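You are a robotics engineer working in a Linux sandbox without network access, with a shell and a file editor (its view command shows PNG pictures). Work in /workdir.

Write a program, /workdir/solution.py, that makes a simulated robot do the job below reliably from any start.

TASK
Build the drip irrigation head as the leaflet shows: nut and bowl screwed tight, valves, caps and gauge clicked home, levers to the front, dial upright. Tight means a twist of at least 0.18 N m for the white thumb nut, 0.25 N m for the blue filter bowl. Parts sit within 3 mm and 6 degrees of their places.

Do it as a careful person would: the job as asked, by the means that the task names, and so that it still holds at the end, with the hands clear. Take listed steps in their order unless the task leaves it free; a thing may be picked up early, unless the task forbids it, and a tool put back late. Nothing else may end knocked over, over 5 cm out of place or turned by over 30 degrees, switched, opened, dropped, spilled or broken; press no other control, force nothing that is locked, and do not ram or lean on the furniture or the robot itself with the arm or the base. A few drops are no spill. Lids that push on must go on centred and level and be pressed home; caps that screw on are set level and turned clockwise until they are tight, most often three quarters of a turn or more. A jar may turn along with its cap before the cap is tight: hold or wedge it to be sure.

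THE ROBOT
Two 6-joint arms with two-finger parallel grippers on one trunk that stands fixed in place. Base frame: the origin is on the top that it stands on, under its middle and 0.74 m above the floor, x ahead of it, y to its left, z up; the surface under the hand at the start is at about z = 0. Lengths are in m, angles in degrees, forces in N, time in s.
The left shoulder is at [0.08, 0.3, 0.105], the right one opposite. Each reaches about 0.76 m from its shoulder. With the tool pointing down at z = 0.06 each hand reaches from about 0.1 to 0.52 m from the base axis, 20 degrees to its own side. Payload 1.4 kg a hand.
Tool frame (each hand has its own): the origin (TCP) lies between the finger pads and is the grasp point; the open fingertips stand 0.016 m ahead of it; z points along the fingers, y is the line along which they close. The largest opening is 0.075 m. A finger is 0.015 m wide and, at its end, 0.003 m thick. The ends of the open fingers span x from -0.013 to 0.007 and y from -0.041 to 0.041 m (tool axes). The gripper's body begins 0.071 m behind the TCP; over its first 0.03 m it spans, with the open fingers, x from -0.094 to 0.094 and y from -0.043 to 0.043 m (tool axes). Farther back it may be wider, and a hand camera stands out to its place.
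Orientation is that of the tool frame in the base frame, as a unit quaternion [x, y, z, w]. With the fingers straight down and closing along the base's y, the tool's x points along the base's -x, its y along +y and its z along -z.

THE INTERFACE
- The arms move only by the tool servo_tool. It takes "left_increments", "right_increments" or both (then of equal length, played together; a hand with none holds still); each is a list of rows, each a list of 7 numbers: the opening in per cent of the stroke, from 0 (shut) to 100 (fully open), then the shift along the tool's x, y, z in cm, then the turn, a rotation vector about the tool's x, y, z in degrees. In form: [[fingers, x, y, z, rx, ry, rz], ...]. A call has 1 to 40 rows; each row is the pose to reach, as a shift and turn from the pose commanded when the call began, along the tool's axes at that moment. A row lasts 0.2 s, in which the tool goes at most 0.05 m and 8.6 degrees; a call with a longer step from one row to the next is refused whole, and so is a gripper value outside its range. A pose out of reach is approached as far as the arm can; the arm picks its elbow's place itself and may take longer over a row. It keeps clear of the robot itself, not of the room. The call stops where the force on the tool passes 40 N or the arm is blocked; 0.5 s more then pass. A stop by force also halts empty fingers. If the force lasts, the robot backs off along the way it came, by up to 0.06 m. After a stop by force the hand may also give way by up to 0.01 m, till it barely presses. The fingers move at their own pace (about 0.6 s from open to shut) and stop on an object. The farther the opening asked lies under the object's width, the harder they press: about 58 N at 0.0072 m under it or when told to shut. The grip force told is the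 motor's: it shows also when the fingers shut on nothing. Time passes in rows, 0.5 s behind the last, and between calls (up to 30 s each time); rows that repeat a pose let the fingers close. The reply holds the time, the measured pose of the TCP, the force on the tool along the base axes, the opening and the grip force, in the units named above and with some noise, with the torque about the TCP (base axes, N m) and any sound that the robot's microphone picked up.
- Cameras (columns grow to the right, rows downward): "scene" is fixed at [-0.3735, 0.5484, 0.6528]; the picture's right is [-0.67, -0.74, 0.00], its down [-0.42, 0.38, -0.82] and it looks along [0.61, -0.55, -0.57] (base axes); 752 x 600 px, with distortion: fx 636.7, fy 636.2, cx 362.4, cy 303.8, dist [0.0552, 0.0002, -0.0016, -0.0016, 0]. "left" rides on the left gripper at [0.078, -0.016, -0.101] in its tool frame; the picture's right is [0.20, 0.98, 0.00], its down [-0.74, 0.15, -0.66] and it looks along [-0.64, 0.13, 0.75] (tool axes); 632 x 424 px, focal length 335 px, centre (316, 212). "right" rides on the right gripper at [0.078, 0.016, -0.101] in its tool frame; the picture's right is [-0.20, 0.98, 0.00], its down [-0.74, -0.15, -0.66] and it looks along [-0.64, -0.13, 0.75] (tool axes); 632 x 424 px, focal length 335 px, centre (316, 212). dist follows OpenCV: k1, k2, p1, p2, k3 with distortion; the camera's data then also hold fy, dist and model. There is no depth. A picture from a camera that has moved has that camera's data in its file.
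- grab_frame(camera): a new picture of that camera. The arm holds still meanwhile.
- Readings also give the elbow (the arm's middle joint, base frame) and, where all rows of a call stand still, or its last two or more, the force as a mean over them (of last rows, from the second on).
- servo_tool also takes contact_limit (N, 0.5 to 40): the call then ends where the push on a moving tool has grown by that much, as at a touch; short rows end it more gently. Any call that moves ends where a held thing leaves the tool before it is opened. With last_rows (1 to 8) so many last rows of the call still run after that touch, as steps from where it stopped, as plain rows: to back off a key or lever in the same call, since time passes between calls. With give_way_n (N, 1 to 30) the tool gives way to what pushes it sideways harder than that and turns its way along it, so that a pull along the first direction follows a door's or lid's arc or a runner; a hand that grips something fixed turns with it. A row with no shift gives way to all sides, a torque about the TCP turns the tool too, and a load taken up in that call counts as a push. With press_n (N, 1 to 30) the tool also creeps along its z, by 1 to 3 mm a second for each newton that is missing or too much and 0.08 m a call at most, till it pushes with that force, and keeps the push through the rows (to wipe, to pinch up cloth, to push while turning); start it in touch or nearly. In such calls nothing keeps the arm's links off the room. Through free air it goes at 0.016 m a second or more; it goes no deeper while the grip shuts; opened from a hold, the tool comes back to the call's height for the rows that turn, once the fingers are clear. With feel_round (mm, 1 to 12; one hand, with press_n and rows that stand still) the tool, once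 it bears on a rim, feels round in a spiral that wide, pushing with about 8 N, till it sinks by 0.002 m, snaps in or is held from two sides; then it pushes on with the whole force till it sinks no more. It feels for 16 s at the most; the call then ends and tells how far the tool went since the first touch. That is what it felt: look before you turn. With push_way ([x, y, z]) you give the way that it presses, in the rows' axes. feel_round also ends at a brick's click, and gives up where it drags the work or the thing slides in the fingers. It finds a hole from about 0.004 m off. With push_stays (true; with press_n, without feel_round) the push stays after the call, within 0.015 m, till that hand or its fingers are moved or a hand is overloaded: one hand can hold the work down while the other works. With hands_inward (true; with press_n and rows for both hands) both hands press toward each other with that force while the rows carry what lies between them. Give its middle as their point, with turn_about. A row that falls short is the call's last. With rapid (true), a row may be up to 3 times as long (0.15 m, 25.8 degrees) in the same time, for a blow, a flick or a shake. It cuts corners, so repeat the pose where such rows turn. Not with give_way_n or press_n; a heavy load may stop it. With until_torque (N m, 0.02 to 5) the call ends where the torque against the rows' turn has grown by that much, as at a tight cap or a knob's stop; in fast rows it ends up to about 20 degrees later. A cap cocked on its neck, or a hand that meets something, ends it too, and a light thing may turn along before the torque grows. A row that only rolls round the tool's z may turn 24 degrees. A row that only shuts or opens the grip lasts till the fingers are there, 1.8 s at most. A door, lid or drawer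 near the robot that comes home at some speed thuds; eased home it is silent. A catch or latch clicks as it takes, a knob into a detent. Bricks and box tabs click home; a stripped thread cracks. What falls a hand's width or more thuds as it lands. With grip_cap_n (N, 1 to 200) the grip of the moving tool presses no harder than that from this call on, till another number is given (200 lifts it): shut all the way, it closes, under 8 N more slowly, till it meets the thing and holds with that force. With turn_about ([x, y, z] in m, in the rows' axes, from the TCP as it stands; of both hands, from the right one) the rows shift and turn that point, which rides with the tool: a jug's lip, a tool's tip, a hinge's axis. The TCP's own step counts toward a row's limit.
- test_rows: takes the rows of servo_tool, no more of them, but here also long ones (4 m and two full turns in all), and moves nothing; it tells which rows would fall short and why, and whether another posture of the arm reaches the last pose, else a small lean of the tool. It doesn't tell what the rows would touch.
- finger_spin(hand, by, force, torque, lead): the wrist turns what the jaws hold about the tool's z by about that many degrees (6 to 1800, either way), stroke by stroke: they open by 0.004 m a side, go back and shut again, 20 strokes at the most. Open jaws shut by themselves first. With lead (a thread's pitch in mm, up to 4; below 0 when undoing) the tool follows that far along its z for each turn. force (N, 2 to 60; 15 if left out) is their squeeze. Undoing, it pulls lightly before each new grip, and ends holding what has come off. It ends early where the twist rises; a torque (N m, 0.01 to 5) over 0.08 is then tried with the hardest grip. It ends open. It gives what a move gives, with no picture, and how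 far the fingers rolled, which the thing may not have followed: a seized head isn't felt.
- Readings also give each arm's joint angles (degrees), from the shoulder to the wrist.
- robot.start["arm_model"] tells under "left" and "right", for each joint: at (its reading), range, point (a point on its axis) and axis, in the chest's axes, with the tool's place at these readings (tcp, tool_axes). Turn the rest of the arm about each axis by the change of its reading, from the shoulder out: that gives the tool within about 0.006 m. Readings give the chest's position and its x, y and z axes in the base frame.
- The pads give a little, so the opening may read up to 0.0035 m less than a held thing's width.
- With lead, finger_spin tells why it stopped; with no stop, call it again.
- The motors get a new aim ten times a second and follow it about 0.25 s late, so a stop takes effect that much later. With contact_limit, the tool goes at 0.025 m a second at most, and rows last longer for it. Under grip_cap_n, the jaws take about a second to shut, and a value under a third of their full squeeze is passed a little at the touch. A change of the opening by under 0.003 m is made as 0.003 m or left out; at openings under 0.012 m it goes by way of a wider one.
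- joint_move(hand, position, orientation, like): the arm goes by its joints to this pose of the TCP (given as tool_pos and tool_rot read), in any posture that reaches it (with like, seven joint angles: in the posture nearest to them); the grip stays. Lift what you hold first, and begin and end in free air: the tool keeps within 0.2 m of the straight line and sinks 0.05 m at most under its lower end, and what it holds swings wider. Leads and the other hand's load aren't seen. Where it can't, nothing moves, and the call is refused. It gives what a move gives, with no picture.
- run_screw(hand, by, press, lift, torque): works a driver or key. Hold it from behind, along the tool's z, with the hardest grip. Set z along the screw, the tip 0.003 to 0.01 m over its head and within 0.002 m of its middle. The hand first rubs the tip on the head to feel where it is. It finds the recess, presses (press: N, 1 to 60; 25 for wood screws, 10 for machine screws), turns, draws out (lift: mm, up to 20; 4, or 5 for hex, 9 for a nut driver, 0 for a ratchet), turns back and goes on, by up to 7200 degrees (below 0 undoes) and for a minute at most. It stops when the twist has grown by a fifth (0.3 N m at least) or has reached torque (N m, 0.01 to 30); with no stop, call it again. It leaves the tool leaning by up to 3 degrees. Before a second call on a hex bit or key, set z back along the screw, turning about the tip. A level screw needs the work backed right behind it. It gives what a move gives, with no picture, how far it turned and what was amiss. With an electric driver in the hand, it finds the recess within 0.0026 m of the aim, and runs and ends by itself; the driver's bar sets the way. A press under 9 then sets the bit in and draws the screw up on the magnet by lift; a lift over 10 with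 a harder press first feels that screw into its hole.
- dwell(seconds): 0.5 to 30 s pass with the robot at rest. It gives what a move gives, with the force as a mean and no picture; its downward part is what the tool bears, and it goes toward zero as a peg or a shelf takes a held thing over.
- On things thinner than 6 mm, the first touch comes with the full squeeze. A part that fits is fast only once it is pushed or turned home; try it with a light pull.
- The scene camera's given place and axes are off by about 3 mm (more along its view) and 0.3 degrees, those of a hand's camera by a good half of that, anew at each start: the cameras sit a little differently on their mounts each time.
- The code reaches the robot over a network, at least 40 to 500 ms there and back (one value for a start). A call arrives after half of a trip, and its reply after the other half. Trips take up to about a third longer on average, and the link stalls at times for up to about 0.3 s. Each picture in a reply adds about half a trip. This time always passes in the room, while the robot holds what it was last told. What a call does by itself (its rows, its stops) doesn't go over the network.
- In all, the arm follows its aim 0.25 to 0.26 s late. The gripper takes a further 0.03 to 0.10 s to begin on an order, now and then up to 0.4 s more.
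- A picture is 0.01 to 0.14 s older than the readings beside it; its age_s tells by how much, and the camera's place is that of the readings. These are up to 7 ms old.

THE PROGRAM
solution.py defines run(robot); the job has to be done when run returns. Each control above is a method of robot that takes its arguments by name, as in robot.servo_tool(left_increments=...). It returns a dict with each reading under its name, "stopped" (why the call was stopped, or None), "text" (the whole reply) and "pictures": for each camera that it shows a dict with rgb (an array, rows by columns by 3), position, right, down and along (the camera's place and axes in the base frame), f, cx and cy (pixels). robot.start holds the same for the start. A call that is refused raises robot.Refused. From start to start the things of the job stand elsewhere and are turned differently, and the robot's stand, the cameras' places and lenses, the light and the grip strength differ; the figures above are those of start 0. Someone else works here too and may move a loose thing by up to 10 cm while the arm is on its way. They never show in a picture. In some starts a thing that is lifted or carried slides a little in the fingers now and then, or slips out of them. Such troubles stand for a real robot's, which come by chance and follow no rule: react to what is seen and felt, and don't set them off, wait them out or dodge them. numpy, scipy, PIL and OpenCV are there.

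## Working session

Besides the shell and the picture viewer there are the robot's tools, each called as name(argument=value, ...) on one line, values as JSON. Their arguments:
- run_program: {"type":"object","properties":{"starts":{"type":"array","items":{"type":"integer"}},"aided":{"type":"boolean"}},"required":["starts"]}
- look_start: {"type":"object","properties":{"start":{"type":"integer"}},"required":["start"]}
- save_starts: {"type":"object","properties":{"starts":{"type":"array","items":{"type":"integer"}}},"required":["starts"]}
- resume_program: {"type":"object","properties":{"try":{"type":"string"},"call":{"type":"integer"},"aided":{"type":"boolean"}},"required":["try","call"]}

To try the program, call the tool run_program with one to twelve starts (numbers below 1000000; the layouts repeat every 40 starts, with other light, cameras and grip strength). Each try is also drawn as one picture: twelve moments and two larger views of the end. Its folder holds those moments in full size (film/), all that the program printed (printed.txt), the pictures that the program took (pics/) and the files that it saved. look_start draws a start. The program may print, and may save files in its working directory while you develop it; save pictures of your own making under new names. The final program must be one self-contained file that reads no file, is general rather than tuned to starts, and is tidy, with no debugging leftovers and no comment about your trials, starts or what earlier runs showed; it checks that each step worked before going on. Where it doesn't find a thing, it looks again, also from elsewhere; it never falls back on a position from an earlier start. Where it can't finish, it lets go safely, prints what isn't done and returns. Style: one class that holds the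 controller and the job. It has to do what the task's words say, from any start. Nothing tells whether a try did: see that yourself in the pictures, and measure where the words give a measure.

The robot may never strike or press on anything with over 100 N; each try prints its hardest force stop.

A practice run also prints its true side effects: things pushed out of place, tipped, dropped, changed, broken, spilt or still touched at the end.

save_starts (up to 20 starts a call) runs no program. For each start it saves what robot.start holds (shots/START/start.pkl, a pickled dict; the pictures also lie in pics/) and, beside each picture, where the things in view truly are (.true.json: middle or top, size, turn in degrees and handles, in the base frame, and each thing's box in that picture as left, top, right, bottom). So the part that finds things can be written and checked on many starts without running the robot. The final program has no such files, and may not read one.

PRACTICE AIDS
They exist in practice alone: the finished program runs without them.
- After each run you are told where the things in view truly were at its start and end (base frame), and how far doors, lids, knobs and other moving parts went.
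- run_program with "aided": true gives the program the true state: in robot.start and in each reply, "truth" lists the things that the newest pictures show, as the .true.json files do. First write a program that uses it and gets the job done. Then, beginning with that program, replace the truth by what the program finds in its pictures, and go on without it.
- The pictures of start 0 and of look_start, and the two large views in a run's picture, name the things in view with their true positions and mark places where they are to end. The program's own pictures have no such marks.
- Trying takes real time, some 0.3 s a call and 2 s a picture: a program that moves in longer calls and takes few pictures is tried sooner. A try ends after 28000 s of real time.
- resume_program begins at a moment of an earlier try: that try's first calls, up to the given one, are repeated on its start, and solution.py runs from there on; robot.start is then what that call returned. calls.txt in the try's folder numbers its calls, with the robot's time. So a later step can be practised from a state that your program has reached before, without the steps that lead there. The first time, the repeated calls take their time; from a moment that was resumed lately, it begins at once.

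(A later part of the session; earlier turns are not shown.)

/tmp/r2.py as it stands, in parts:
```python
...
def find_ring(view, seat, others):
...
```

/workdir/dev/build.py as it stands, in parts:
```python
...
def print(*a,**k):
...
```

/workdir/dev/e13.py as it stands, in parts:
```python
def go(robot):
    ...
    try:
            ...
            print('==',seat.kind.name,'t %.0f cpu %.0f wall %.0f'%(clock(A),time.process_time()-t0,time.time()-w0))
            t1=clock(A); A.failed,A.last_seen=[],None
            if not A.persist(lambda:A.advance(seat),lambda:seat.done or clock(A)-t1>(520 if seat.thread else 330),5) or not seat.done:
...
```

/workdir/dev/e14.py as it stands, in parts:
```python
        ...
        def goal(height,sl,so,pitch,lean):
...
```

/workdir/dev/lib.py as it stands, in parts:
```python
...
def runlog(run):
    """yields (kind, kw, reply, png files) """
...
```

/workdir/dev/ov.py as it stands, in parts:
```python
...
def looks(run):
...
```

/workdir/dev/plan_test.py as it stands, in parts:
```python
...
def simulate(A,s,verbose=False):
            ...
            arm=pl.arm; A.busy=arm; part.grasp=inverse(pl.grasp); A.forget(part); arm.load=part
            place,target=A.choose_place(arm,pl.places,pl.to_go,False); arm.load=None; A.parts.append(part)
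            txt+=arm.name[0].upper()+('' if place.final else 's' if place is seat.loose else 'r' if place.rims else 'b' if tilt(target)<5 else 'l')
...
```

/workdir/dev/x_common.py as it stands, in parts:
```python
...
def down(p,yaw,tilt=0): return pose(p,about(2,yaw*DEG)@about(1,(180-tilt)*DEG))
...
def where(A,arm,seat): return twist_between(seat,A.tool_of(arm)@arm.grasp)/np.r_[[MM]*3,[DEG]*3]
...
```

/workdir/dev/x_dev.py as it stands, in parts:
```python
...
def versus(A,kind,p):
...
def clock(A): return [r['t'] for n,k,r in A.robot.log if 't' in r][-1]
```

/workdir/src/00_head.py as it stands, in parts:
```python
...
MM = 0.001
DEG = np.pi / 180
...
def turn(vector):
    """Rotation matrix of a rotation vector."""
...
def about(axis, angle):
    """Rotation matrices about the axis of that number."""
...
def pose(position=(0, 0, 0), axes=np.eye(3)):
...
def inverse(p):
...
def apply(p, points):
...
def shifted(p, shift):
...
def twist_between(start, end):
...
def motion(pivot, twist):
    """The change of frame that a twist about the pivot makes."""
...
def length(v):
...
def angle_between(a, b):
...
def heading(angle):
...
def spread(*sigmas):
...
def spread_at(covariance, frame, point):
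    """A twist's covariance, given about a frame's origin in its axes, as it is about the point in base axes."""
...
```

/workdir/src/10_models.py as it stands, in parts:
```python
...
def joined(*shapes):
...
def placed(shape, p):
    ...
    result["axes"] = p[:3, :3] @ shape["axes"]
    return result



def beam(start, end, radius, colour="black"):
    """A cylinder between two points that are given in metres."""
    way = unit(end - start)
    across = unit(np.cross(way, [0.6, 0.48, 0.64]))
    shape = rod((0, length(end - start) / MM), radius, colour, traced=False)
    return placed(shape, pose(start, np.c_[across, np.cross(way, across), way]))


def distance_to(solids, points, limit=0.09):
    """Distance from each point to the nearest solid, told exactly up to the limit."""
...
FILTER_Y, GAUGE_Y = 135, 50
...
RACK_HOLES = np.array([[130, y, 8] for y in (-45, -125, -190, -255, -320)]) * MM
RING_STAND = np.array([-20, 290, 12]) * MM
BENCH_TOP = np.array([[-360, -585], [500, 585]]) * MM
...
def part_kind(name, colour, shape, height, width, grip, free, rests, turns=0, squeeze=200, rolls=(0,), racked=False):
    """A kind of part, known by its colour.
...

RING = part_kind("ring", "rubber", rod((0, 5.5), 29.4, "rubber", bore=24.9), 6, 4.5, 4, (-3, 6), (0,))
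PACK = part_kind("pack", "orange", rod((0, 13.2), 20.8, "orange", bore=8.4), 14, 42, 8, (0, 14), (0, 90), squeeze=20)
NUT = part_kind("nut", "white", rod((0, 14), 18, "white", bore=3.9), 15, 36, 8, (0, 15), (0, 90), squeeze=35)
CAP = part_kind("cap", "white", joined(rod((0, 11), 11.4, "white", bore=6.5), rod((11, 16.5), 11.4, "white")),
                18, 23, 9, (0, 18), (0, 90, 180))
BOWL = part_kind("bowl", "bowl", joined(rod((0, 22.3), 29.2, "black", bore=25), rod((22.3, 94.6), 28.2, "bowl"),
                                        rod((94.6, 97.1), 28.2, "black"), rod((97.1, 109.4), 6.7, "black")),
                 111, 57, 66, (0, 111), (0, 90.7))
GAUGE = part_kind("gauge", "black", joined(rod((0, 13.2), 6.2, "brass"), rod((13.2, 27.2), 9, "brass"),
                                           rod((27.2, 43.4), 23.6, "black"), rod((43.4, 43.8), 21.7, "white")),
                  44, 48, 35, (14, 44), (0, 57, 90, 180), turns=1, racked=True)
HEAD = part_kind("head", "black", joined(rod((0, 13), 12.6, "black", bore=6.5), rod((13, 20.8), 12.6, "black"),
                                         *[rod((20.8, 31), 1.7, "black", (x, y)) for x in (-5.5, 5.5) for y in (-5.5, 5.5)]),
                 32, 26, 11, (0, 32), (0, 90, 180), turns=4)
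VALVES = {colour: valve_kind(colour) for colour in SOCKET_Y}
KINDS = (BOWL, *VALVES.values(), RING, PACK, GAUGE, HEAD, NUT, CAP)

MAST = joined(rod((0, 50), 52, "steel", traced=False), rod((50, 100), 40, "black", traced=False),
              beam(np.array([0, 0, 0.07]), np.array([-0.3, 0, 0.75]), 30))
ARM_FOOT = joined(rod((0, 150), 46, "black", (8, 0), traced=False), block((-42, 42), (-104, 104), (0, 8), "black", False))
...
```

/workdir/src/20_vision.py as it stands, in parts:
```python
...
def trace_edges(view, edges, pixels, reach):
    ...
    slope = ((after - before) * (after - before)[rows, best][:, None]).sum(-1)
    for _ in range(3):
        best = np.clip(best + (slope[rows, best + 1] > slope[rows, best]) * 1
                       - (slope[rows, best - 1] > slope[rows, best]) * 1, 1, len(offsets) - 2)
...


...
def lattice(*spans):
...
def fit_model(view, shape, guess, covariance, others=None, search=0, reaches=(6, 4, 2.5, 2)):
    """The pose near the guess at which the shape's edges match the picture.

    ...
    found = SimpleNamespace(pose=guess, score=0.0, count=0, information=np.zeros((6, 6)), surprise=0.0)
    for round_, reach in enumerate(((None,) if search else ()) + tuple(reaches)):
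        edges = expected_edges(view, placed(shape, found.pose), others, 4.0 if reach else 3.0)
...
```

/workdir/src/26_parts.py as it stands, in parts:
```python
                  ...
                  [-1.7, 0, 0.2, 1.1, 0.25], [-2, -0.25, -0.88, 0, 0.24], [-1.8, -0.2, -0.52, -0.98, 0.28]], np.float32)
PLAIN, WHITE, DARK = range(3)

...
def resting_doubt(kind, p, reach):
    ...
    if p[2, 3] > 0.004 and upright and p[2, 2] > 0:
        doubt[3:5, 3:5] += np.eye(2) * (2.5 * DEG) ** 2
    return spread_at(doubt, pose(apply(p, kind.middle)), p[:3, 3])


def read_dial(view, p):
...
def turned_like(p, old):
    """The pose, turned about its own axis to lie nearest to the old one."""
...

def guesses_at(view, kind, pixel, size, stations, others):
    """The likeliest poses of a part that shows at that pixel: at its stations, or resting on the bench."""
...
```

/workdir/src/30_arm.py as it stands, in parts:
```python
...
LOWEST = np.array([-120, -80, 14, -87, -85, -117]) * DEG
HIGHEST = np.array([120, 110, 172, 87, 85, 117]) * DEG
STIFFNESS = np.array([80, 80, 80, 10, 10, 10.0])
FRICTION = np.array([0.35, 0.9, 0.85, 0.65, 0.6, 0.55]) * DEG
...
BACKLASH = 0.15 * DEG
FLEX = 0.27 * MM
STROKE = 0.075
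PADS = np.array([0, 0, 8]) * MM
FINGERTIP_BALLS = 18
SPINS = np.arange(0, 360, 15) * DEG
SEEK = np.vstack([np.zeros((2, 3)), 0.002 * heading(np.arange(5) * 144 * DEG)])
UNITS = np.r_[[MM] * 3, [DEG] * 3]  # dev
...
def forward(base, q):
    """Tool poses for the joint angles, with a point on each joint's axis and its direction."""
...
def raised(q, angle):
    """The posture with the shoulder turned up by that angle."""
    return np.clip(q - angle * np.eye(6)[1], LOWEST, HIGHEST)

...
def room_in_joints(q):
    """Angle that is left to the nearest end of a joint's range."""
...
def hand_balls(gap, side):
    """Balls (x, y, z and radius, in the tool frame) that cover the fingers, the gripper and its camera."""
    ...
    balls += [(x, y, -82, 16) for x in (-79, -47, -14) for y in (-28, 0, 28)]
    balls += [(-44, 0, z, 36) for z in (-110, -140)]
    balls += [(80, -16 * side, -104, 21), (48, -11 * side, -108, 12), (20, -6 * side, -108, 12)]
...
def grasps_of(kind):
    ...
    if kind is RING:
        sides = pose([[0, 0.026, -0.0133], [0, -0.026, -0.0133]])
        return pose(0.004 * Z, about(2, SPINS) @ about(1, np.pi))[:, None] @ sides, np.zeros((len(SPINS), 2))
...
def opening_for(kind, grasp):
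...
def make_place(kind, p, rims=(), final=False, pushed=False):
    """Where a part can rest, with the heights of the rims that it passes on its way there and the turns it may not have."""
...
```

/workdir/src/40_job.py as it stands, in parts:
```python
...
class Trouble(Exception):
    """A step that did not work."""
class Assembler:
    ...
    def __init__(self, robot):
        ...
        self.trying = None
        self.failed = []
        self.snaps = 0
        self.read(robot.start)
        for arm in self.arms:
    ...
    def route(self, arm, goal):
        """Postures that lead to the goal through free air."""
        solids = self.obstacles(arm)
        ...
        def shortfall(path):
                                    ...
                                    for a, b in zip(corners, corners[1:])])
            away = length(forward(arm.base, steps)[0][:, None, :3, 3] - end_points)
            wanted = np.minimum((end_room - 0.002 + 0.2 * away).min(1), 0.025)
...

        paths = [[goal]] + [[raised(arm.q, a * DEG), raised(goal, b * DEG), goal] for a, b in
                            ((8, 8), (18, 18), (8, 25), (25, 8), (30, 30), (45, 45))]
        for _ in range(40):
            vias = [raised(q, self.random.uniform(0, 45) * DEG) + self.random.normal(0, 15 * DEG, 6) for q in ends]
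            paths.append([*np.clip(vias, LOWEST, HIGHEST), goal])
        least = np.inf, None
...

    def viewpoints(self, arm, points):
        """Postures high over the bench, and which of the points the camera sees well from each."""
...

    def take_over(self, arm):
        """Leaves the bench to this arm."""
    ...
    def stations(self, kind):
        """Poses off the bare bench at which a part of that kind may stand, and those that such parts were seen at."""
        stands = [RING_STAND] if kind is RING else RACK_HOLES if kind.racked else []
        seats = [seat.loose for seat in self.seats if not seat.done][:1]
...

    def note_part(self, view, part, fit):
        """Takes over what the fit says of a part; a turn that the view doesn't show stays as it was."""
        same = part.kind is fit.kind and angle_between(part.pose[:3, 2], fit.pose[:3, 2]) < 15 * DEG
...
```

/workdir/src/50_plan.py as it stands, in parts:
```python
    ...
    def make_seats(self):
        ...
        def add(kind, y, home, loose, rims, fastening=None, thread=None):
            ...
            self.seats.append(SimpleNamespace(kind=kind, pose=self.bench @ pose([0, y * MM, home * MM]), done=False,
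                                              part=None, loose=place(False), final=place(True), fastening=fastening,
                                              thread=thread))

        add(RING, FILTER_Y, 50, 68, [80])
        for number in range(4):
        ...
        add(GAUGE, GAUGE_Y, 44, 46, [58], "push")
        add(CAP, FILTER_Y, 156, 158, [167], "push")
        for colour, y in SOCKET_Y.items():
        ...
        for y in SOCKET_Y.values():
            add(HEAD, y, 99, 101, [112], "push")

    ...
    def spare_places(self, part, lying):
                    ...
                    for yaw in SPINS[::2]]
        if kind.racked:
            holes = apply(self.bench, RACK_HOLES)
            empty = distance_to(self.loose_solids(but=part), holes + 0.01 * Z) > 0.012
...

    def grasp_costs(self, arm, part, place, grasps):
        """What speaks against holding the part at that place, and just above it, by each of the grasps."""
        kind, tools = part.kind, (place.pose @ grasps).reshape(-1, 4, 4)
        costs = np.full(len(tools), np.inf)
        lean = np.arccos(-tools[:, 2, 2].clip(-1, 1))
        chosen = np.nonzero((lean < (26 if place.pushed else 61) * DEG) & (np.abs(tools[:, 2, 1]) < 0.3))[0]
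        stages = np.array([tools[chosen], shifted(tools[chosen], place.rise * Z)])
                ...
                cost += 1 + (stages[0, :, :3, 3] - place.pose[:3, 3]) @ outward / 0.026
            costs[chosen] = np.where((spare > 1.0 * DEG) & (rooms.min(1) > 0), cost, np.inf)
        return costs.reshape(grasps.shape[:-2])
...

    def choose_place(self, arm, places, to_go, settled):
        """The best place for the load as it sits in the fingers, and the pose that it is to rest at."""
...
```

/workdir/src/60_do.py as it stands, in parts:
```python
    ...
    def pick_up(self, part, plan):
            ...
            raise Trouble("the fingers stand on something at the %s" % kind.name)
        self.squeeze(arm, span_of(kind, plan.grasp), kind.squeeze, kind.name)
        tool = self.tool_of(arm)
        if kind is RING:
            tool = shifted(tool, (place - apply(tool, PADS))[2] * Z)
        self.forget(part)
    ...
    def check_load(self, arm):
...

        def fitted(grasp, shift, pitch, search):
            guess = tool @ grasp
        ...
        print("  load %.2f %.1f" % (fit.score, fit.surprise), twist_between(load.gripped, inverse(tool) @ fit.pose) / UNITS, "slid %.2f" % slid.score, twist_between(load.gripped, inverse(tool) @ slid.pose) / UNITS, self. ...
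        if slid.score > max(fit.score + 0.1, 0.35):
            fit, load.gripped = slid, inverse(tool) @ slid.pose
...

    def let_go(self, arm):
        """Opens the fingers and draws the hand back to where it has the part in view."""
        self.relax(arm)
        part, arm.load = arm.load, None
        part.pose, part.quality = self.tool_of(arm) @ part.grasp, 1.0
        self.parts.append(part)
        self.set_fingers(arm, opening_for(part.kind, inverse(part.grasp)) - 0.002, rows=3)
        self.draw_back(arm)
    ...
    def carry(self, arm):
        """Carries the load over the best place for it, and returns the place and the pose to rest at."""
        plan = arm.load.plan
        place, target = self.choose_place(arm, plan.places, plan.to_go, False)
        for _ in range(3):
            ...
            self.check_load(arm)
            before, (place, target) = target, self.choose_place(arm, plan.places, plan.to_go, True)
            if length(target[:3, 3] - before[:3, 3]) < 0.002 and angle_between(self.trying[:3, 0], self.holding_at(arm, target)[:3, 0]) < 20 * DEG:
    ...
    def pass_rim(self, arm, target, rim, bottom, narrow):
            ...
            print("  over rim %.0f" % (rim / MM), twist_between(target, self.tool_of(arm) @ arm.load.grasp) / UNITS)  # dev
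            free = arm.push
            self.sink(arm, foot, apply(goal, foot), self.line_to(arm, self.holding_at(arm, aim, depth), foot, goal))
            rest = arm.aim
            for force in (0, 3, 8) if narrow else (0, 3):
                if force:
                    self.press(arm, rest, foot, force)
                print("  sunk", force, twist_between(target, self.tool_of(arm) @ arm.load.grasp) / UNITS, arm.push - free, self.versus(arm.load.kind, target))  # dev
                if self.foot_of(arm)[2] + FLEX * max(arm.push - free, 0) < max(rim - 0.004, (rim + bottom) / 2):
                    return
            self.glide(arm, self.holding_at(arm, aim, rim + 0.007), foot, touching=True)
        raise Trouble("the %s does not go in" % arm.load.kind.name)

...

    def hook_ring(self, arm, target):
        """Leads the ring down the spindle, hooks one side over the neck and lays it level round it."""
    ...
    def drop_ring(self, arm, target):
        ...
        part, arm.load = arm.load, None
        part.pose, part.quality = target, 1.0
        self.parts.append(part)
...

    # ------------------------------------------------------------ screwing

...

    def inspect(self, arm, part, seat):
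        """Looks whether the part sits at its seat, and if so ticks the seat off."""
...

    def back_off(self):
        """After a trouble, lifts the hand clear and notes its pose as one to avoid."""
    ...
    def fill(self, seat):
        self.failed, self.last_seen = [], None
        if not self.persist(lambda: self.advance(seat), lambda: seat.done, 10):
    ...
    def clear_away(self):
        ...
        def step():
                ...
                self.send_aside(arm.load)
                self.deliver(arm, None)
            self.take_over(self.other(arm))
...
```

View /workdir/runs/027_start14/film.png

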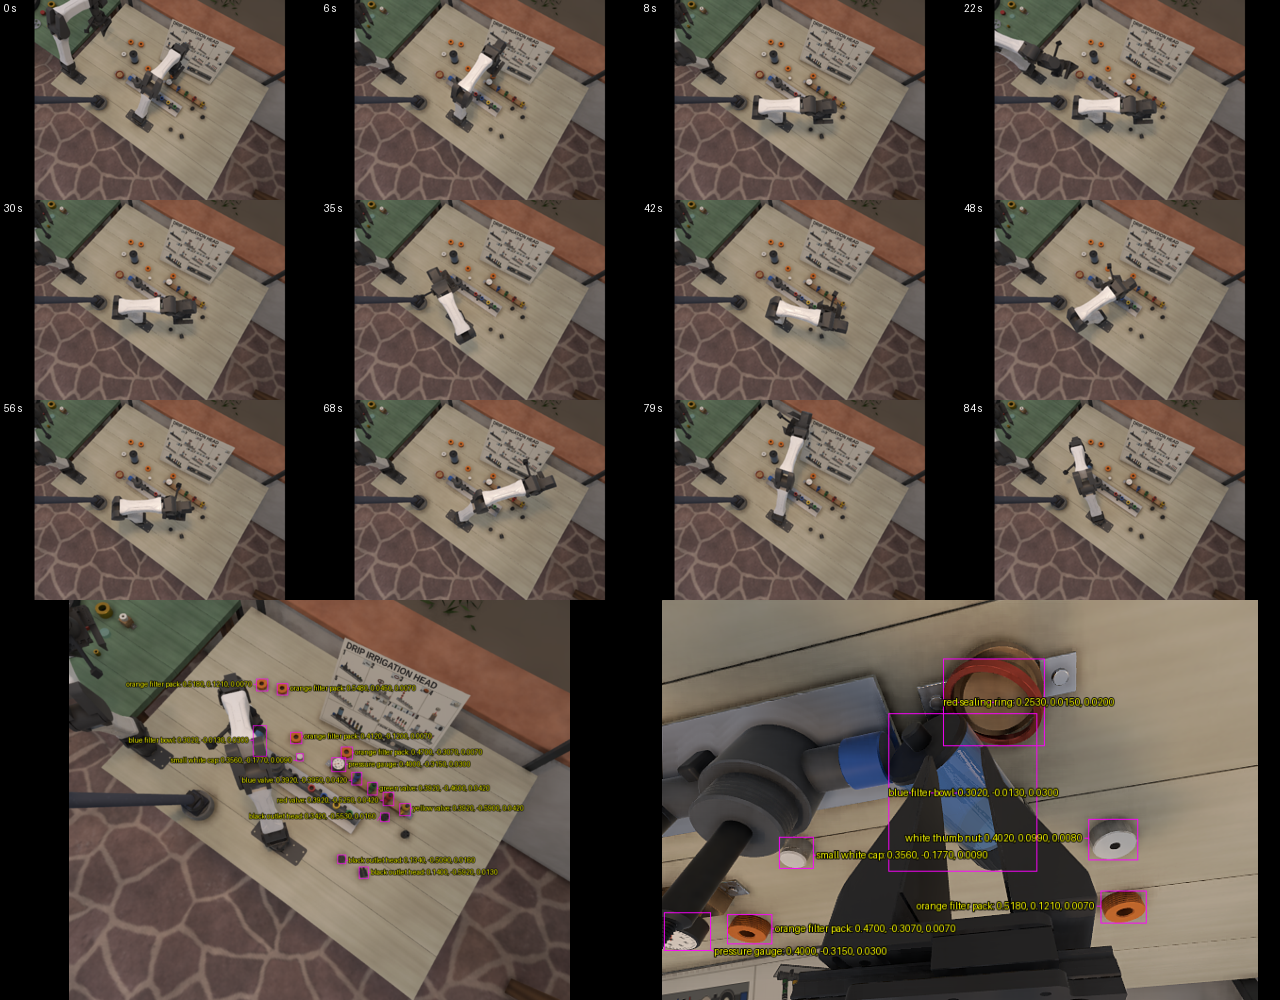

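```bash
cd /workdir/dev && cat > /tmp/q.py <<'E'
import sys; sys.path.insert(0,'/workdir/dev')
from ov import *
np.set_printoptions(precision=3,suppress=True,linewidth=200)
Ls=looks('027_start14')
for k in sorted(Ls):
    n=Ls[k][1]; print(k,len(n['parts']),[(p[1][:3,3],p[1][2,2].round(2)) for p in n['parts'] if p[0]=='bowl'])
print([p[0] for p in n['parts']])
L=runlog('/workdir/runs/027_start14'); 
for nme,kw,r in L[-12:]:
    if nme=='note:aim': print(kw['aim']/DEG)
    if nme=='servo_tool': print(len(kw['right_increments']),r['t'])
E
OMP_NUM_THREADS=1 python3 /tmp/q.py
```

```text
9 0 []
11 0 []
14 0 []
16 0 []
20 0 []
23 0 []
25 0 []
28 0 []
30 0 []
33 9 []
35 12 []
38 13 []
40 13 []
43 13 []
46 15 [(array([ 0.407,  0.006, -0.   ]), np.float64(1.0))]
48 15 [(array([ 0.407,  0.006, -0.   ]), np.float64(1.0))]
51 15 [(array([ 0.407,  0.006, -0.   ]), np.float64(1.0))]
53 17 [(array([ 0.407,  0.006, -0.   ]), np.float64(1.0))]
['blue valve', 'red valve', 'yellow valve', 'green valve', 'head', 'head', 'head', 'gauge', 'head', 'pack', 'pack', 'cap', 'ring', 'bowl', 'nut', 'pack', 'pack']
13 72.5
[-86.784 -15.938  87.589  84.232   3.643  80.862]
27 79.0
[ 17.085  33.611  50.415  44.289 -33.178 105.67 ]
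16 83.6
[53.07  22.359 85.274 71.097  1.794 51.619]
```

```bash
cd /workdir/dev && cat > /tmp/q.py <<'E'
import sys; sys.path.insert(0,'/workdir/dev')
from ov import *
np.set_printoptions(precision=1,suppress=True,linewidth=200)
Ls=looks('027_start14'); n=Ls[53][1]; n0=Ls[51][1]
base=np.array([0.06,-0.3,0.105]); S=placed(BOWL.shape,pose([0.41,0.003,0]))
err=n['tool']@inverse(forward(base,n['q'])[0]); print(twist_between(forward(base,n['q'])[0],n['tool'])/UNITS)
for s in np.linspace(0,1,16):
    q=n0['q']+s*(n['q']-n0['q']); T=err@forward(base,q)[0]; B=hand_balls(0.022,-1)
    d=distance_to(S,apply(T,B[:,:3]))-B[:,3]; print('%.2f'%s,T[:3,3]/MM,'%.0f'%(d.min()/MM),B[d.argmin()]/MM)
L=runlog('/workdir/runs/027_start14')
print([ (kw['right_increments'][0][0],r['text'][-200:]) for nme,kw,r in L[-6:] if nme=='servo_tool'])
E
OMP_NUM_THREADS=1 python3 /tmp/q.py
```

```text
[-3.5 -4.4 -2.9 -0.1  3.2 -0.9]
0.00 [558.9 -23.8 278. ] 54 [ -44.    0. -110.   36.]
0.07 [542.1  -9.4 260.7] 54 [ -44.    0. -110.   36.]
0.13 [524.    3.5 243.6] 54 [ -44.    0. -110.   36.]
0.20 [504.6  14.6 226.9] 54 [ -44.    0. -110.   36.]
0.27 [484.1  24.  210.7] 54 [ -44.    0. -110.   36.]
0.33 [462.6  31.4 195. ] 54 [ -44.    0. -110.   36.]
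0.40 [440.5  36.9 180.1] 54 [ -44.    0. -110.   36.]
0.47 [417.9  40.2 165.9] 45 [ -5.  -12.5  12.5   1.5]
0.53 [395.   41.6 152.6] 37 [-10.  -13.    5.    2.5]
0.60 [372.1  40.9 140.3] 33 [ -5.  -12.5  12.5   1.5]
0.67 [349.4  38.1 129.1] 36 [-17.  -14.   -4.    3.5]
0.73 [327.1  33.5 118.9] 45 [-26.  -15.5 -18.    5. ]
0.80 [305.5  27.  110. ] 54 [ -44.    0. -110.   36.]
0.87 [284.8  18.8 102.2] 54 [ -44.    0. -110.   36.]
0.93 [265.1   9.   95.8] 54 [ -44.    0. -110.   36.]
1.00 [246.7  -2.2  90.6] 54 [ -44.    0. -110.   36.]
[(29.333333333333332, "ht_elbow: [0.133, -0.203, 0.349]\nright joints allow a turn about the tool's z of: [60.0, -180.0]\nchest position: [-0.0002, -0.0, 0.1051]\nchest axes: [[1.0, 0.0, 0.0], [0.0, 1.0, 0.0], [0.0, 0.0, 1.0]]")]
```

```bash
cd /workdir && rm -rf src_bak_027 && cp -r src src_bak_027 && cat > /tmp/ed.py <<'E'
import re
def sub(f,a,b,n=1):
    s=open(f).read(); assert s.count(a)==n,(f,a[:60],s.count(a)); open(f,'w').write(s.replace(a,b))
def between(f,a,b,new):
    s=open(f).read(); i=s.index(a); j=s.index(b,i); open(f,'w').write(s[:i]+new+s[j:])
M,V,F,P,A,J,L,D=['/workdir/src/%s.py'%n for n in '10_models 20_vision 25_find 26_parts 30_arm 40_job 50_plan 60_do'.split()]
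E
cat > /tmp/p1.py <<'E'
exec(open('/tmp/ed.py').read())
# models
sub(M,'''    return result



def beam''','''    return result


def in_shadow(shape):
    """The shape as it looks between the fingers, which keep the light from above off it."""
    result = shape.copy()
    result["colour"], result["top_light"] = 0.6 * shape["colour"], 0
    return result


def beam''')
sub(M,'''RING_STAND = np''','''RACK_TOPS = np.array([[130, y, 21.3] for y in (-85, -157, -222, -287)]) * MM
RING_STAND = np''')
sub(M,'''RING = part_kind(''','''def ring_poses(foot, ways):
    """The ring round a post: level at the foot, or cocked in one of the ways (tilt, height, shift to the low side)."""
    cocked = [pose(foot * [1, 1, 0] + MM * (height * Z - shift * high), turn(tilt * DEG * np.cross(high, Z)))
              for high in heading(np.arange(0, 360, 30) * DEG) for tilt, height, shift in ways]
    return np.array([pose(foot), *(cocked @ pose(-RING.middle))])


RING = part_kind(''')
sub(M,'''KINDS = (BOWL, *VALVES.values(), RING, PACK, GAUGE, HEAD, NUT, CAP)
''','''KINDS = (BOWL, *VALVES.values(), RING, PACK, GAUGE, HEAD, NUT, CAP)
RING_ON_STAND = ring_poses(RING_STAND, ((15, 17, 2), (29, 20, 5.5)))
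RING_ON_NECK = ring_poses(np.array([0, FILTER_Y, 50]) * MM, ((10, 58, 0), (12, 66, 0), (22, 67, 1.5), (31, 67.5, 4)))
''')
sub(V,'for round_, reach in enumerate(((None,) if search else ()) + tuple(reaches)):','for reach in ((None,) if search else ()) + tuple(reaches):')
sub(P,'PLAIN, WHITE, DARK = range(3)','PLAIN, WHITE = range(2)')
sub(P,'''        doubt[3:5, 3:5] += np.eye(2) * (2.5 * DEG) ** 2
''','''        doubt[3:5, 3:5] += np.eye(2) * (2.5 * DEG) ** 2
    if kind is RING and p[2, 2] < 0.99:
        doubt += spread([0, 0, 2 * MM], [4 * DEG, 4 * DEG, 0])
''')
sub(P,'''def guesses_at(''','''def find_ring(view, guesses, others):
    """The best fit of the ring near any of the guesses."""
    doubt = spread(np.array([1.2, 1.2, 2]) * MM, np.array([4, 4, 0.01]) * DEG)
    rough = sorted((fit_model(view, RING.shape, guess, doubt, others, 0, (4,)) for guess in guesses), key=lambda fit: -fit.score)
    return max((fit_model(view, RING.shape, fit.pose, doubt, others, 0, (3, 2, 2)) for fit in rough[:6]), key=lambda fit: fit.score)


def guesses_at(''')
# arm
sub(A,'''STIFFNESS =''','''EASY_RANGE = np.array([[-116, -42, 35, -83, -81, -113], [116, 106, 168, 83, 81, 113]]) * DEG
STIFFNESS =''')
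sub(A,'FLEX = 0.27 * MM','FLEX = 0.3 * MM')
sub(A,'''PADS = np.array([0, 0, 8]) * MM
''','''PADS = np.array([0, 0, 8]) * MM
TIPS = np.array([0, 0, 13.3]) * MM
''')
sub(A,'''    """The posture with the shoulder turned up by that angle."""
    return np.clip(q - angle * np.eye(6)[1], LOWEST, HIGHEST)''','''    """The posture with the shoulder turned up by that angle, and no joint near the end of its range."""
    return np.clip(q - angle * np.eye(6)[1], *EASY_RANGE)''')
sub(A,'''    balls += [(-44, 0, z, 36)''','''    balls += [(-95, y, -68, 10) for y in (-36, -12, 12, 36)]
    balls += [(-44, 0, z, 36)''')
sub(A,'sides = pose([[0, 0.026, -0.0133], [0, -0.026, -0.0133]])','sides = pose(np.outer([1, -1], 0.026 * Y) - TIPS)')
# job
sub(J,'''        self.failed = []
''','''        self.failed = []
        self.places_used = []
''')
sub(J,'''        """Postures that lead to the goal through free air."""''','''        """Postures that lead to the goal through free air, if possible high over all that stands on the bench."""''')
between(J,'''            away = length(forward(arm.base, steps)''','''
        paths = [[goal]]''','''            points = forward(arm.base, steps)[0][:, :3, 3]
            away = points[:, None] - end_points
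            wanted = np.minimum((end_room - 0.002 + 0.2 * length(away)).min(1), 0.025)
            height = np.minimum((end_points[:, 2] - 0.015 + length(away[..., :2])).min(1), 0.17)
            return max((wanted - self.rooms(arm, steps, solids, gap, load, 0.03).min(1)).max(),
                       0.02 * (height - points[:, 2]).max())
''')
sub(J,'paths.append([*np.clip(vias, LOWEST, HIGHEST), goal])','paths.append([*np.clip(vias, *EASY_RANGE), goal])')
between(J,'''        stands = [RING_STAND] if kind is RING''','''
    def note_part''','''        stands = [*RING_ON_STAND, *RING_ON_NECK] if kind is RING else pose(RACK_HOLES) if kind.racked else []
        return ([self.bench @ stand for stand in stands] + [part.pose for part in self.loose_parts(kind)]
                + [place.pose for place in self.places_used if place.kind is kind])
''')
sub(J,'''    def take_over(self, arm):''','''    def look_at(self, arm, point):
        """Looks at the point from close by and aslant."""
        ways = about(2, SPINS)[:, None] @ about(1, np.array([180, 190, 200]) * DEG)
        q = self.angles_for(arm, (pose(point, ways) @ pose([0.04, 0, -0.12])).reshape(-1, 4, 4))
        cramped = (room_in_joints(q) < 3 * DEG) | (self.rooms(arm, q, self.obstacles(arm), STROKE).min(1) < 0.008)
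        return self.visit(arm, q[np.argmin(length(q - arm.q) + 9 * cramped + self.random.uniform(0, 0.5, len(q)))])

    def take_over(self, arm):''')
# plan
sub(L,'add(RING, FILTER_Y, 50, 68, [80])','add(RING, FILTER_Y, 50, 68, [])')
sub(L,'add(CAP, FILTER_Y, 156, 158,','add(CAP, FILTER_Y, 155, 158,')
sub(L,'add(HEAD, y, 99, 101,','add(HEAD, y, 100, 102,')
sub(L,'''                                              part=None, loose=place(False), final=place(True), fastening=fastening,
                                              thread=thread))''','''                                              part=None, loose=place(False), final=place(True), thread=thread))''')
between(L,'''        if kind.racked:
            holes''','''
    def grasp_costs''','''        stands = apply(self.bench, RACK_HOLES if kind.racked else RACK_TOPS)
        room = distance_to(self.loose_solids(but=part), stands + 0.01 * Z)
        if kind.racked:
            return [make_place(kind, pose(hole), [0.022]) for hole in stands[room > 0.012]]
        stands = stands[room > kind.width / 2 + 0.004] if kind is not BOWL else []
        return [make_place(kind, pose(spot)) for spot in (*self.free_spots(part), *stands)]
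''')
sub(L,'''        """What speaks against holding the part at that place, and just above it, by each of the grasps."""
''','''        """What speaks against holding the part at that place, and just above it, by each of the grasps.

        A part that is in the hand already gets by with a little less room.
        """
''')
sub(L,'''            costs[chosen] = np.where((spare > 1.0 * DEG) & (rooms.min(1) > 0), cost, np.inf)''','''            least_spare, least_room = (0.3 * DEG, -1.5 * MM) if part is arm.load else (1.0 * DEG, 0)
            costs[chosen] = np.where((spare > least_spare) & (rooms.min(1) > least_room), cost, np.inf)''')
s=open(L).read(); i=s.index('    def choose_place')
open(L,'w').write(s[:i]+'''    def send_aside(self, part, drop=0.0):
        """Changes the plan for a held part, so that it is put down next, or let go that high over the bench."""
        places = self.spare_places(part, False) + self.spare_places(part, True)
        if drop:
            places = [make_place(part.kind, shifted(place.pose, drop * Z), place.rims) for place in places]
        to_go = [place.barred + 3 * (abs(place.pose[2, 2]) < 0.5) for place in places]
        part.plan = SimpleNamespace(places=places, to_go=np.array(to_go))

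    def choose_place(self, arm, settled):
        """The best place for the load as it sits in the fingers, and the pose that it is to rest at."""
        load = arm.load
        grasps = pose(axes=about(2, SPINS)) @ inverse(load.grasp)
        for drop in (None, 0, 0.004, 0.008, 0.012):
            if drop is not None:
                self.send_aside(load, drop)
            places = load.plan.places
            costs = load.plan.to_go + [self.grasp_costs(arm, load, place, grasps)
                                       + self.turn_away(arm, place.pose @ grasps, settled) for place in places]
            if load.kind is GAUGE and not load.turn_known:
                costs[[place.final for place in places]] = np.inf
            if np.isfinite(costs).any():
                number, spin = np.unravel_index(costs.argmin(), costs.shape)
                return places[number], places[number].pose @ pose(axes=about(2, SPINS[spin]))
        raise Trouble("the %s cannot be put anywhere as it is held" % load.kind.name)
''')
# do
between(D,'''        for _ in range(3):
            self.sink(arm, PADS, place - 0.002''','''        self.squeeze(arm, span_of''','''        free = arm.push
        for _ in range(3):
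            self.sink(arm, PADS, place - 0.002 * Z * (kind is RING), touching=False)
            height = apply(self.tool_of(arm), PADS)[2] - place[2]
            if height < 0.002 or arm.push > free + 6:
                break
        print("  at grasp", twist_between(tool, self.tool_of(arm)) / UNITS, arm.push - free)  # dev
        if height > 0.004:
            raise Trouble("the fingers stand on something at the %s" % kind.name)
        self.trim(arm, PADS, place, 1.5 * MM)
''')
between(D,'''        def fitted(grasp, shift, pitch, search):''','''        if slid.score > max''','''        def fitted(pitch, shift, swing, search):
            guess = tool @ motion(PADS, np.r_[0, 0, 0, pitch * DEG * Y]) @ load.gripped
            doubt = spread_at(spread([shift * MM, 0.5 * MM, shift * MM], np.array([0.5, swing, 0.5]) * DEG),
                              tool @ pose(PADS), guess[:3, 3])
            doubt[3:, 3:] += np.outer(guess[:3, 2], guess[:3, 2]) * (4 * DEG * load.kind.lever) ** 2
            return fit_model(view, in_shadow(load.kind.shape), guess, doubt, others, search)

        fit, slid = fitted(0, 0.8, 1.2, 0), fitted(0, 4, 2, 28)
        if max(fit.score, slid.score) < 0.5:
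            swung = max((fitted(pitch, 4, 5, 20) for pitch in (-10, 10, -22, 22)), key=lambda fit: fit.score)
            slid = swung if swung.score > max(fit.score, slid.score) + 0.15 else slid
        print("  load %.2f %.1f" % (fit.score, fit.surprise), twist_between(load.gripped, inverse(tool) @ fit.pose) / UNITS, "slid %.2f" % slid.score, twist_between(load.gripped, inverse(tool) @ slid.pose) / UNITS, self.versus(load.kind, fit.pose))  # dev
''')
sub(D,'''        self.set_fingers(arm, opening_for(part.kind, inverse(part.grasp)) - 0.002, rows=3)''','''        self.set_fingers(arm, 0.013 if part.kind is RING else opening_for(part.kind, inverse(part.grasp)) - 0.002, rows=3)''')
sub(D,'''        plan = arm.load.plan
        place, target = self.choose_place(arm, plan.places, plan.to_go, False)''','''        place, target = self.choose_place(arm, False)''')
sub(D,'self.choose_place(arm, plan.places, plan.to_go, True)','self.choose_place(arm, True)')
sub(D,'''            free = arm.push
            self.sink(arm, foot, apply(goal''','''            free, flex = arm.push, FLEX * min(1, angle_between(goal[:3, 2], -Z) / (25 * DEG)) ** 2
            self.sink(arm, foot, apply(goal''')
sub(D,'''                if self.foot_of(arm)[2] + FLEX * max(arm.push - free, 0) < max(rim - 0.004, (rim + bottom) / 2):''','''                if self.snaps or self.foot_of(arm)[2] + flex * max(arm.push - free, 0) < max(rim - 0.0035, (rim + bottom) / 2):''')
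between(D,'''    def hook_ring(''','''    # ------------------------------------------------------------ screwing''','''    def press_ring(self, part, seat):
        """Presses down the ring where it hangs cocked on the neck.

        While its high side stands over the neck, both fingertips tip that side down. Once it is all round
        the neck, they take the neck between them and push the ring to the shoulder.
        """
        high = np.arctan2(-part.pose[1, 2], -part.pose[0, 2])
        steep = part.pose[2, 2] < np.cos(16 * DEG) and part.pose[2, 3] > 0.06
        gap, radius, across, depth = (0.03, 0.017, 0, 0.071) if steep else (0.053, 0, 90, 0.057)
        spot = make_place(RING, pose(seat.pose[:3, 3] * [1, 1, 0] + radius * heading(high) + depth * Z))
        spins, tilts = lattice(high + (across + np.array([0, 12, -12, 180, 192, 168])) * DEG, np.arange(168, 193, 6) * DEG).T
        ways = pose(axes=about(2, spins) @ about(1, tilts)) @ pose(-TIPS)
        costs = np.array([self.grasp_costs(arm, part, spot, ways) + self.turn_away(arm, spot.pose @ ways, False)
                          + 2 * np.abs(np.sin(spins - high - across * DEG)) for arm in self.arms])
        if not np.isfinite(costs.min()):
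            raise Trouble("neither hand can press the ring down")
        side, best = np.unravel_index(costs.argmin(), costs.shape)
        arm, tool = self.arms[side], spot.pose @ ways[best]
        self.take_over(arm)
        self.trying = tool
        self.travel(arm, self.leaning(arm, shifted(tool, (0.155 - depth) * Z), TIPS), gap)
        self.look(arm)
        self.approach(arm, tool, TIPS, (0.088 if steep else 0.08) - depth, 0.8 * MM)
        self.glide(arm, shifted(tool, -0.002 * Z), TIPS, 0.2, touching=True)
        print("  ring pressed", arm.name, steep, twist_between(tool, self.tool_of(arm)) / UNITS, arm.force, self.versus(RING, seat.pose))  # dev
        if apply(self.tool_of(arm), TIPS)[2] > depth + 0.002:
            self.press(arm, arm.aim, TIPS, 6)
            print("  harder", twist_between(tool, self.tool_of(arm)) / UNITS, arm.force, self.versus(RING, seat.pose))  # dev
        self.relax(arm)

''')
between(D,'''    def inspect(self''','''    def back_off(''','''    def tick_off(self, part, seat):
        part.pose, part.fitted, seat.done = turned_like(seat.pose, part.pose), True, True

    def inspect_ring(self, arm, part, seat):
        """Looks how the ring lies round the neck, and ticks its seat off if it is down on the shoulder."""
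        tool = self.tool_of(arm)
        self.glide(arm, shifted(tool, (0.17 - tool[2, 3]) * Z), touching=True)
        guesses = [*(self.bench @ RING_ON_NECK), shifted(seat.pose, 0.008 * Z), shifted(seat.pose, 0.02 * Z)]
        for _ in range(3):
            view = self.look_at(arm, seat.pose[:3, 3] + 0.01 * Z)
            fit = find_ring(view, guesses, self.surroundings(view, but=part))
            print("  ring %.2f n %d tilt %.0f high %.0f z %.1f" % (fit.score, fit.count, np.arccos(fit.pose[2, 2]) / DEG, np.arctan2(-fit.pose[1, 2], -fit.pose[0, 2]) / DEG, fit.pose[2, 3] / MM), self.versus(RING, seat.pose))  # dev
            if fit.score > 0.55:
                part.pose = fit.pose
                if fit.pose[2, 3] < seat.pose[2, 3] + 0.002 and fit.pose[2, 2] > np.cos(4 * DEG):
                    self.tick_off(part, seat)
                return
        self.forget(part)
        raise Trouble("the ring is not on the neck")

    def inspect(self, arm, part, seat):
        """Looks whether the part sits at its seat, and if so ticks the seat off."""
        view, kind = self.look(arm), part.kind
        doubt = spread(np.array([0.5, 0.5, 3]) * MM, np.array([2, 2, 0.01]) * DEG)
        fit = max((fit_model(view, kind.shape, shifted(seat.pose, rise * Z), doubt, self.surroundings(view, but=part))
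                   for rise in (0, 0.004, 0.008)), key=lambda fit: fit.score)
        miss = twist_between(seat.pose, fit.pose)
        print("  inspect %s score %.2f n %d" % (kind.name, fit.score, fit.count), miss / UNITS, self.versus(kind, seat.pose))  # dev
        if fit.score < 0.35 or length(miss[:3]) > 0.003:
            self.take_stock(view, seat.pose[:3, 3])
            raise Trouble("the %s does not sit right" % kind.name)
        self.tick_off(part, seat)

    def advance(self, seat):
        """Takes a part one move nearer to being fitted at the seat."""
        if self.busy.load is None:
            part = seat.part = self.choose_part(seat)
            away = length((part.pose - seat.pose)[:2, 3])
            if seat.thread and away < 0.004:
                self.screw_tight(part, seat)
                return self.inspect(self.busy, part, seat)
            if part.kind is RING and away < 0.01:
                self.press_ring(part, seat)
                return self.inspect_ring(self.busy, part, seat)
            self.pick_up(part, self.reach_for(part, seat))
        arm, part = self.busy, self.busy.load
        if not self.deliver(arm).final or seat.thread:
            return
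        if seat.final.pushed:
            self.tick_off(part, seat)
        elif part.kind is RING:
            self.inspect_ring(arm, part, seat)
        else:
            self.inspect(arm, part, seat)

    def deliver(self, arm):
        """Brings the load to its next place, and returns that place."""
        place, target = self.carry(arm)
        print("  to", "final" if place.final else "spare", target[:3, 3] / MM, "lean %.0f" % (angle_between(self.holding_at(arm, target)[:3, 2], -Z) / DEG))  # dev
        self.snaps = 0
        self.places_used.append(place)
        self.set_down(arm, place, target)
        self.let_go(arm, target)
        return place

''')
sub(D,'''    def let_go(self, arm):
        """Opens the fingers and draws the hand back to where it has the part in view."""''','''    def let_go(self, arm, target):
        """Leaves the load at the target, and draws the hand back to where it has it in view."""''')
sub(D,'part.pose, part.quality = self.tool_of(arm) @ part.grasp, 1.0','part.pose, part.quality = target, 1.0')
sub(D,'self.deliver(arm, None)','self.deliver(arm)')
sub(D,'self.failed, self.last_seen = [], None','self.failed, self.places_used, self.last_seen = [], [], None')
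sub(D,'''        tool = self.tool_of(arm)
        others = joined(self.fixed_solids(), self.loose_solids(), view.robot, self.leaflet)
''','''        tool, others = self.tool_of(arm), self.surroundings(view)
''')
sub(J,'''    def viewpoints(self''','''    def surroundings(self, view, but=None):
        """All that the view may show beside that part."""
        return joined(self.fixed_solids(), self.loose_solids(but), view.robot, self.leaflet)

    def viewpoints(self''')
E
python3 /tmp/p1.py && sed -i 's/A.failed,A.last_seen=\[\],None/A.failed,A.places_used,A.last_seen=[],[],None/' dev/x_dev.py && sed -i 's/A.choose_place(arm,pl.places,pl.to_go,False)/(setattr(part,"plan",pl),A.choose_place(arm,False))[1]/' dev/plan_test.py && cat > dev/e15.py <<'E'
def go(robot):
    A=Assembler(robot)
    try:
        A.prepare(); seat=A.seats[0]; print('prepared',clock(A))
        print('OK' if A.persist(lambda:A.advance(seat),lambda:seat.done or clock(A)>420,4) and seat.done else 'FAILED',clock(A))
    except Exception:
        import traceback; print('CRASH',traceback.format_exc())
E
python3 dev/build.py dev/x_dev.py dev/e15.py && python3 dev/names.py; cd dev && OMP_NUM_THREADS=1 python3 - <<'E'
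from lib import *
np.set_printoptions(precision=2,suppress=True)
for t in (180,190,200):
    T=pose(np.zeros(3),about(1,t*DEG))@pose([0.04,0,-0.12]); c=apply(T,[0.078,0,-0.101]); print(t,T[:3,3],c,angle_between(c,Z)/DEG)
E
```

```text
unused local code in edge_scores
unused local gain in edge_scores
unused local level in wrong_end
unused local sign in hand_screens
unused local points in arm_solids
unused local now in sink
unused local axis in leaning
unused local seeds in find_bench
unused local doubt in find_bench
unused local here in plan
unused local place in plan
unused local grasps in choose_place
unused local n in clock
unused local k in clock
unused build
180 [-0.04  0.    0.12] [-0.12  0.    0.22] 28.099392676778766
190 [-0.02  0.    0.13] [-0.08  0.    0.24] 18.099392676778752
200 [0.   0.   0.13] [-0.04  0.    0.25] 8.099392676778765
```

```bash
cd /workdir && sed -i 's/np.array(\[180, 190, 200\])/np.array([180, 170, 160])/' src/40_job.py && python3 dev/build.py dev/x_dev.py dev/e15.py && cd dev && (OMP_NUM_THREADS=1 timeout 550 python3 plan_test.py $(seq 0 19) > /tmp/pt1.txt 2>&1 & OMP_NUM_THREADS=1 timeout 550 python3 plan_test.py $(seq 20 39) > /tmp/pt2.txt 2>&1; wait; cat /tmp/pt1.txt /tmp/pt2.txt | cut -c1-220)
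```

```text
0 16 bowl:LlL(8) 5s
1 16 head:RbR(9) 5s
2 16 head:RbR(9) head:RlRbR(18) 12s
3 16  3s
4 16 gaug:RlRrR(14) 5s
5 16 head:RbR(10) head:RlRbR(14) 11s
6 16 head:RbR(9) head:RbR(9) 10s
7 16 head:RbR(9) head:RlRbR(14) 9s
8 16 head:RbR(9) 5s
9 16 head:RbR(9) 5s
10 16 gaug:FAIL(t180 at [ 0.38 -0.1 ])(inf) head:RlRbR(14) 10s
11 15 head:RbR(9) head:RlRbR(14) 15s
12 16 head:LbL(13) 6s
13 16  4s
14 16 head:RbR(10) 4s
15 16 gaug:LrL(9) head:LlLbL(15) 9s
16 16 head:LbL(10) head:RbL(11) head:RbL(11) 9s
17 16 bowl:LlL(8) gaug:RlLrL(21) head:RlRbR(14) 12s
18 16 gaug:LrL(7) head:LbL(10) head:LlLbL(15) 10s
19 15 yell:RlLrL(19) head:LbL(10) 7s
20 16 head:LlLbL(14) head:LlLbL(14) 20s
21 16 head:RbR(9) head:RlRbR(14) 14s
22 15 head:RbR(9) head:FAIL(t90 at [ 0.14 -0.29])(inf) 4s
23 16 head:RbR(9) head:RlRbR(14) head:RlRbR(14) 20s
24 16 gaug:LrL(12) head:RlRbR(15) 9s
25 16 head:RbR(9) 8s
26 16 bowl:RlR(9) 4s
27 16 bowl:LlL(8) gree:RlRrR(18) 6s
28 15 head:FAIL(t90 at [ 0.13 -0.34])(inf) 3s
29 16 bowl:LlL(8) head:RbR(9) head:RbR(9) head:RlRbR(14) 12s
30 16  4s
31 16  3s
32 16 head:RlRbR(14) 10s
33 16 bowl:LbL(8) gaug:R(10) head:RbR(9) 5s
34 16 bowl:LlL(9) head:RbR(9) head:RbR(9) 7s
35 16 bowl:R(10) head:RbR(9) 5s
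36 16 head:RbR(9) head:RlRbR(17) 13s
37 16 head:RbR(9) 4s
38 16 bowl:LlL(8) head:RlRbR(14) head:LlRbR(22) 20s
39 16 bowl:LlL(8) head:LbR(14) 7s
```

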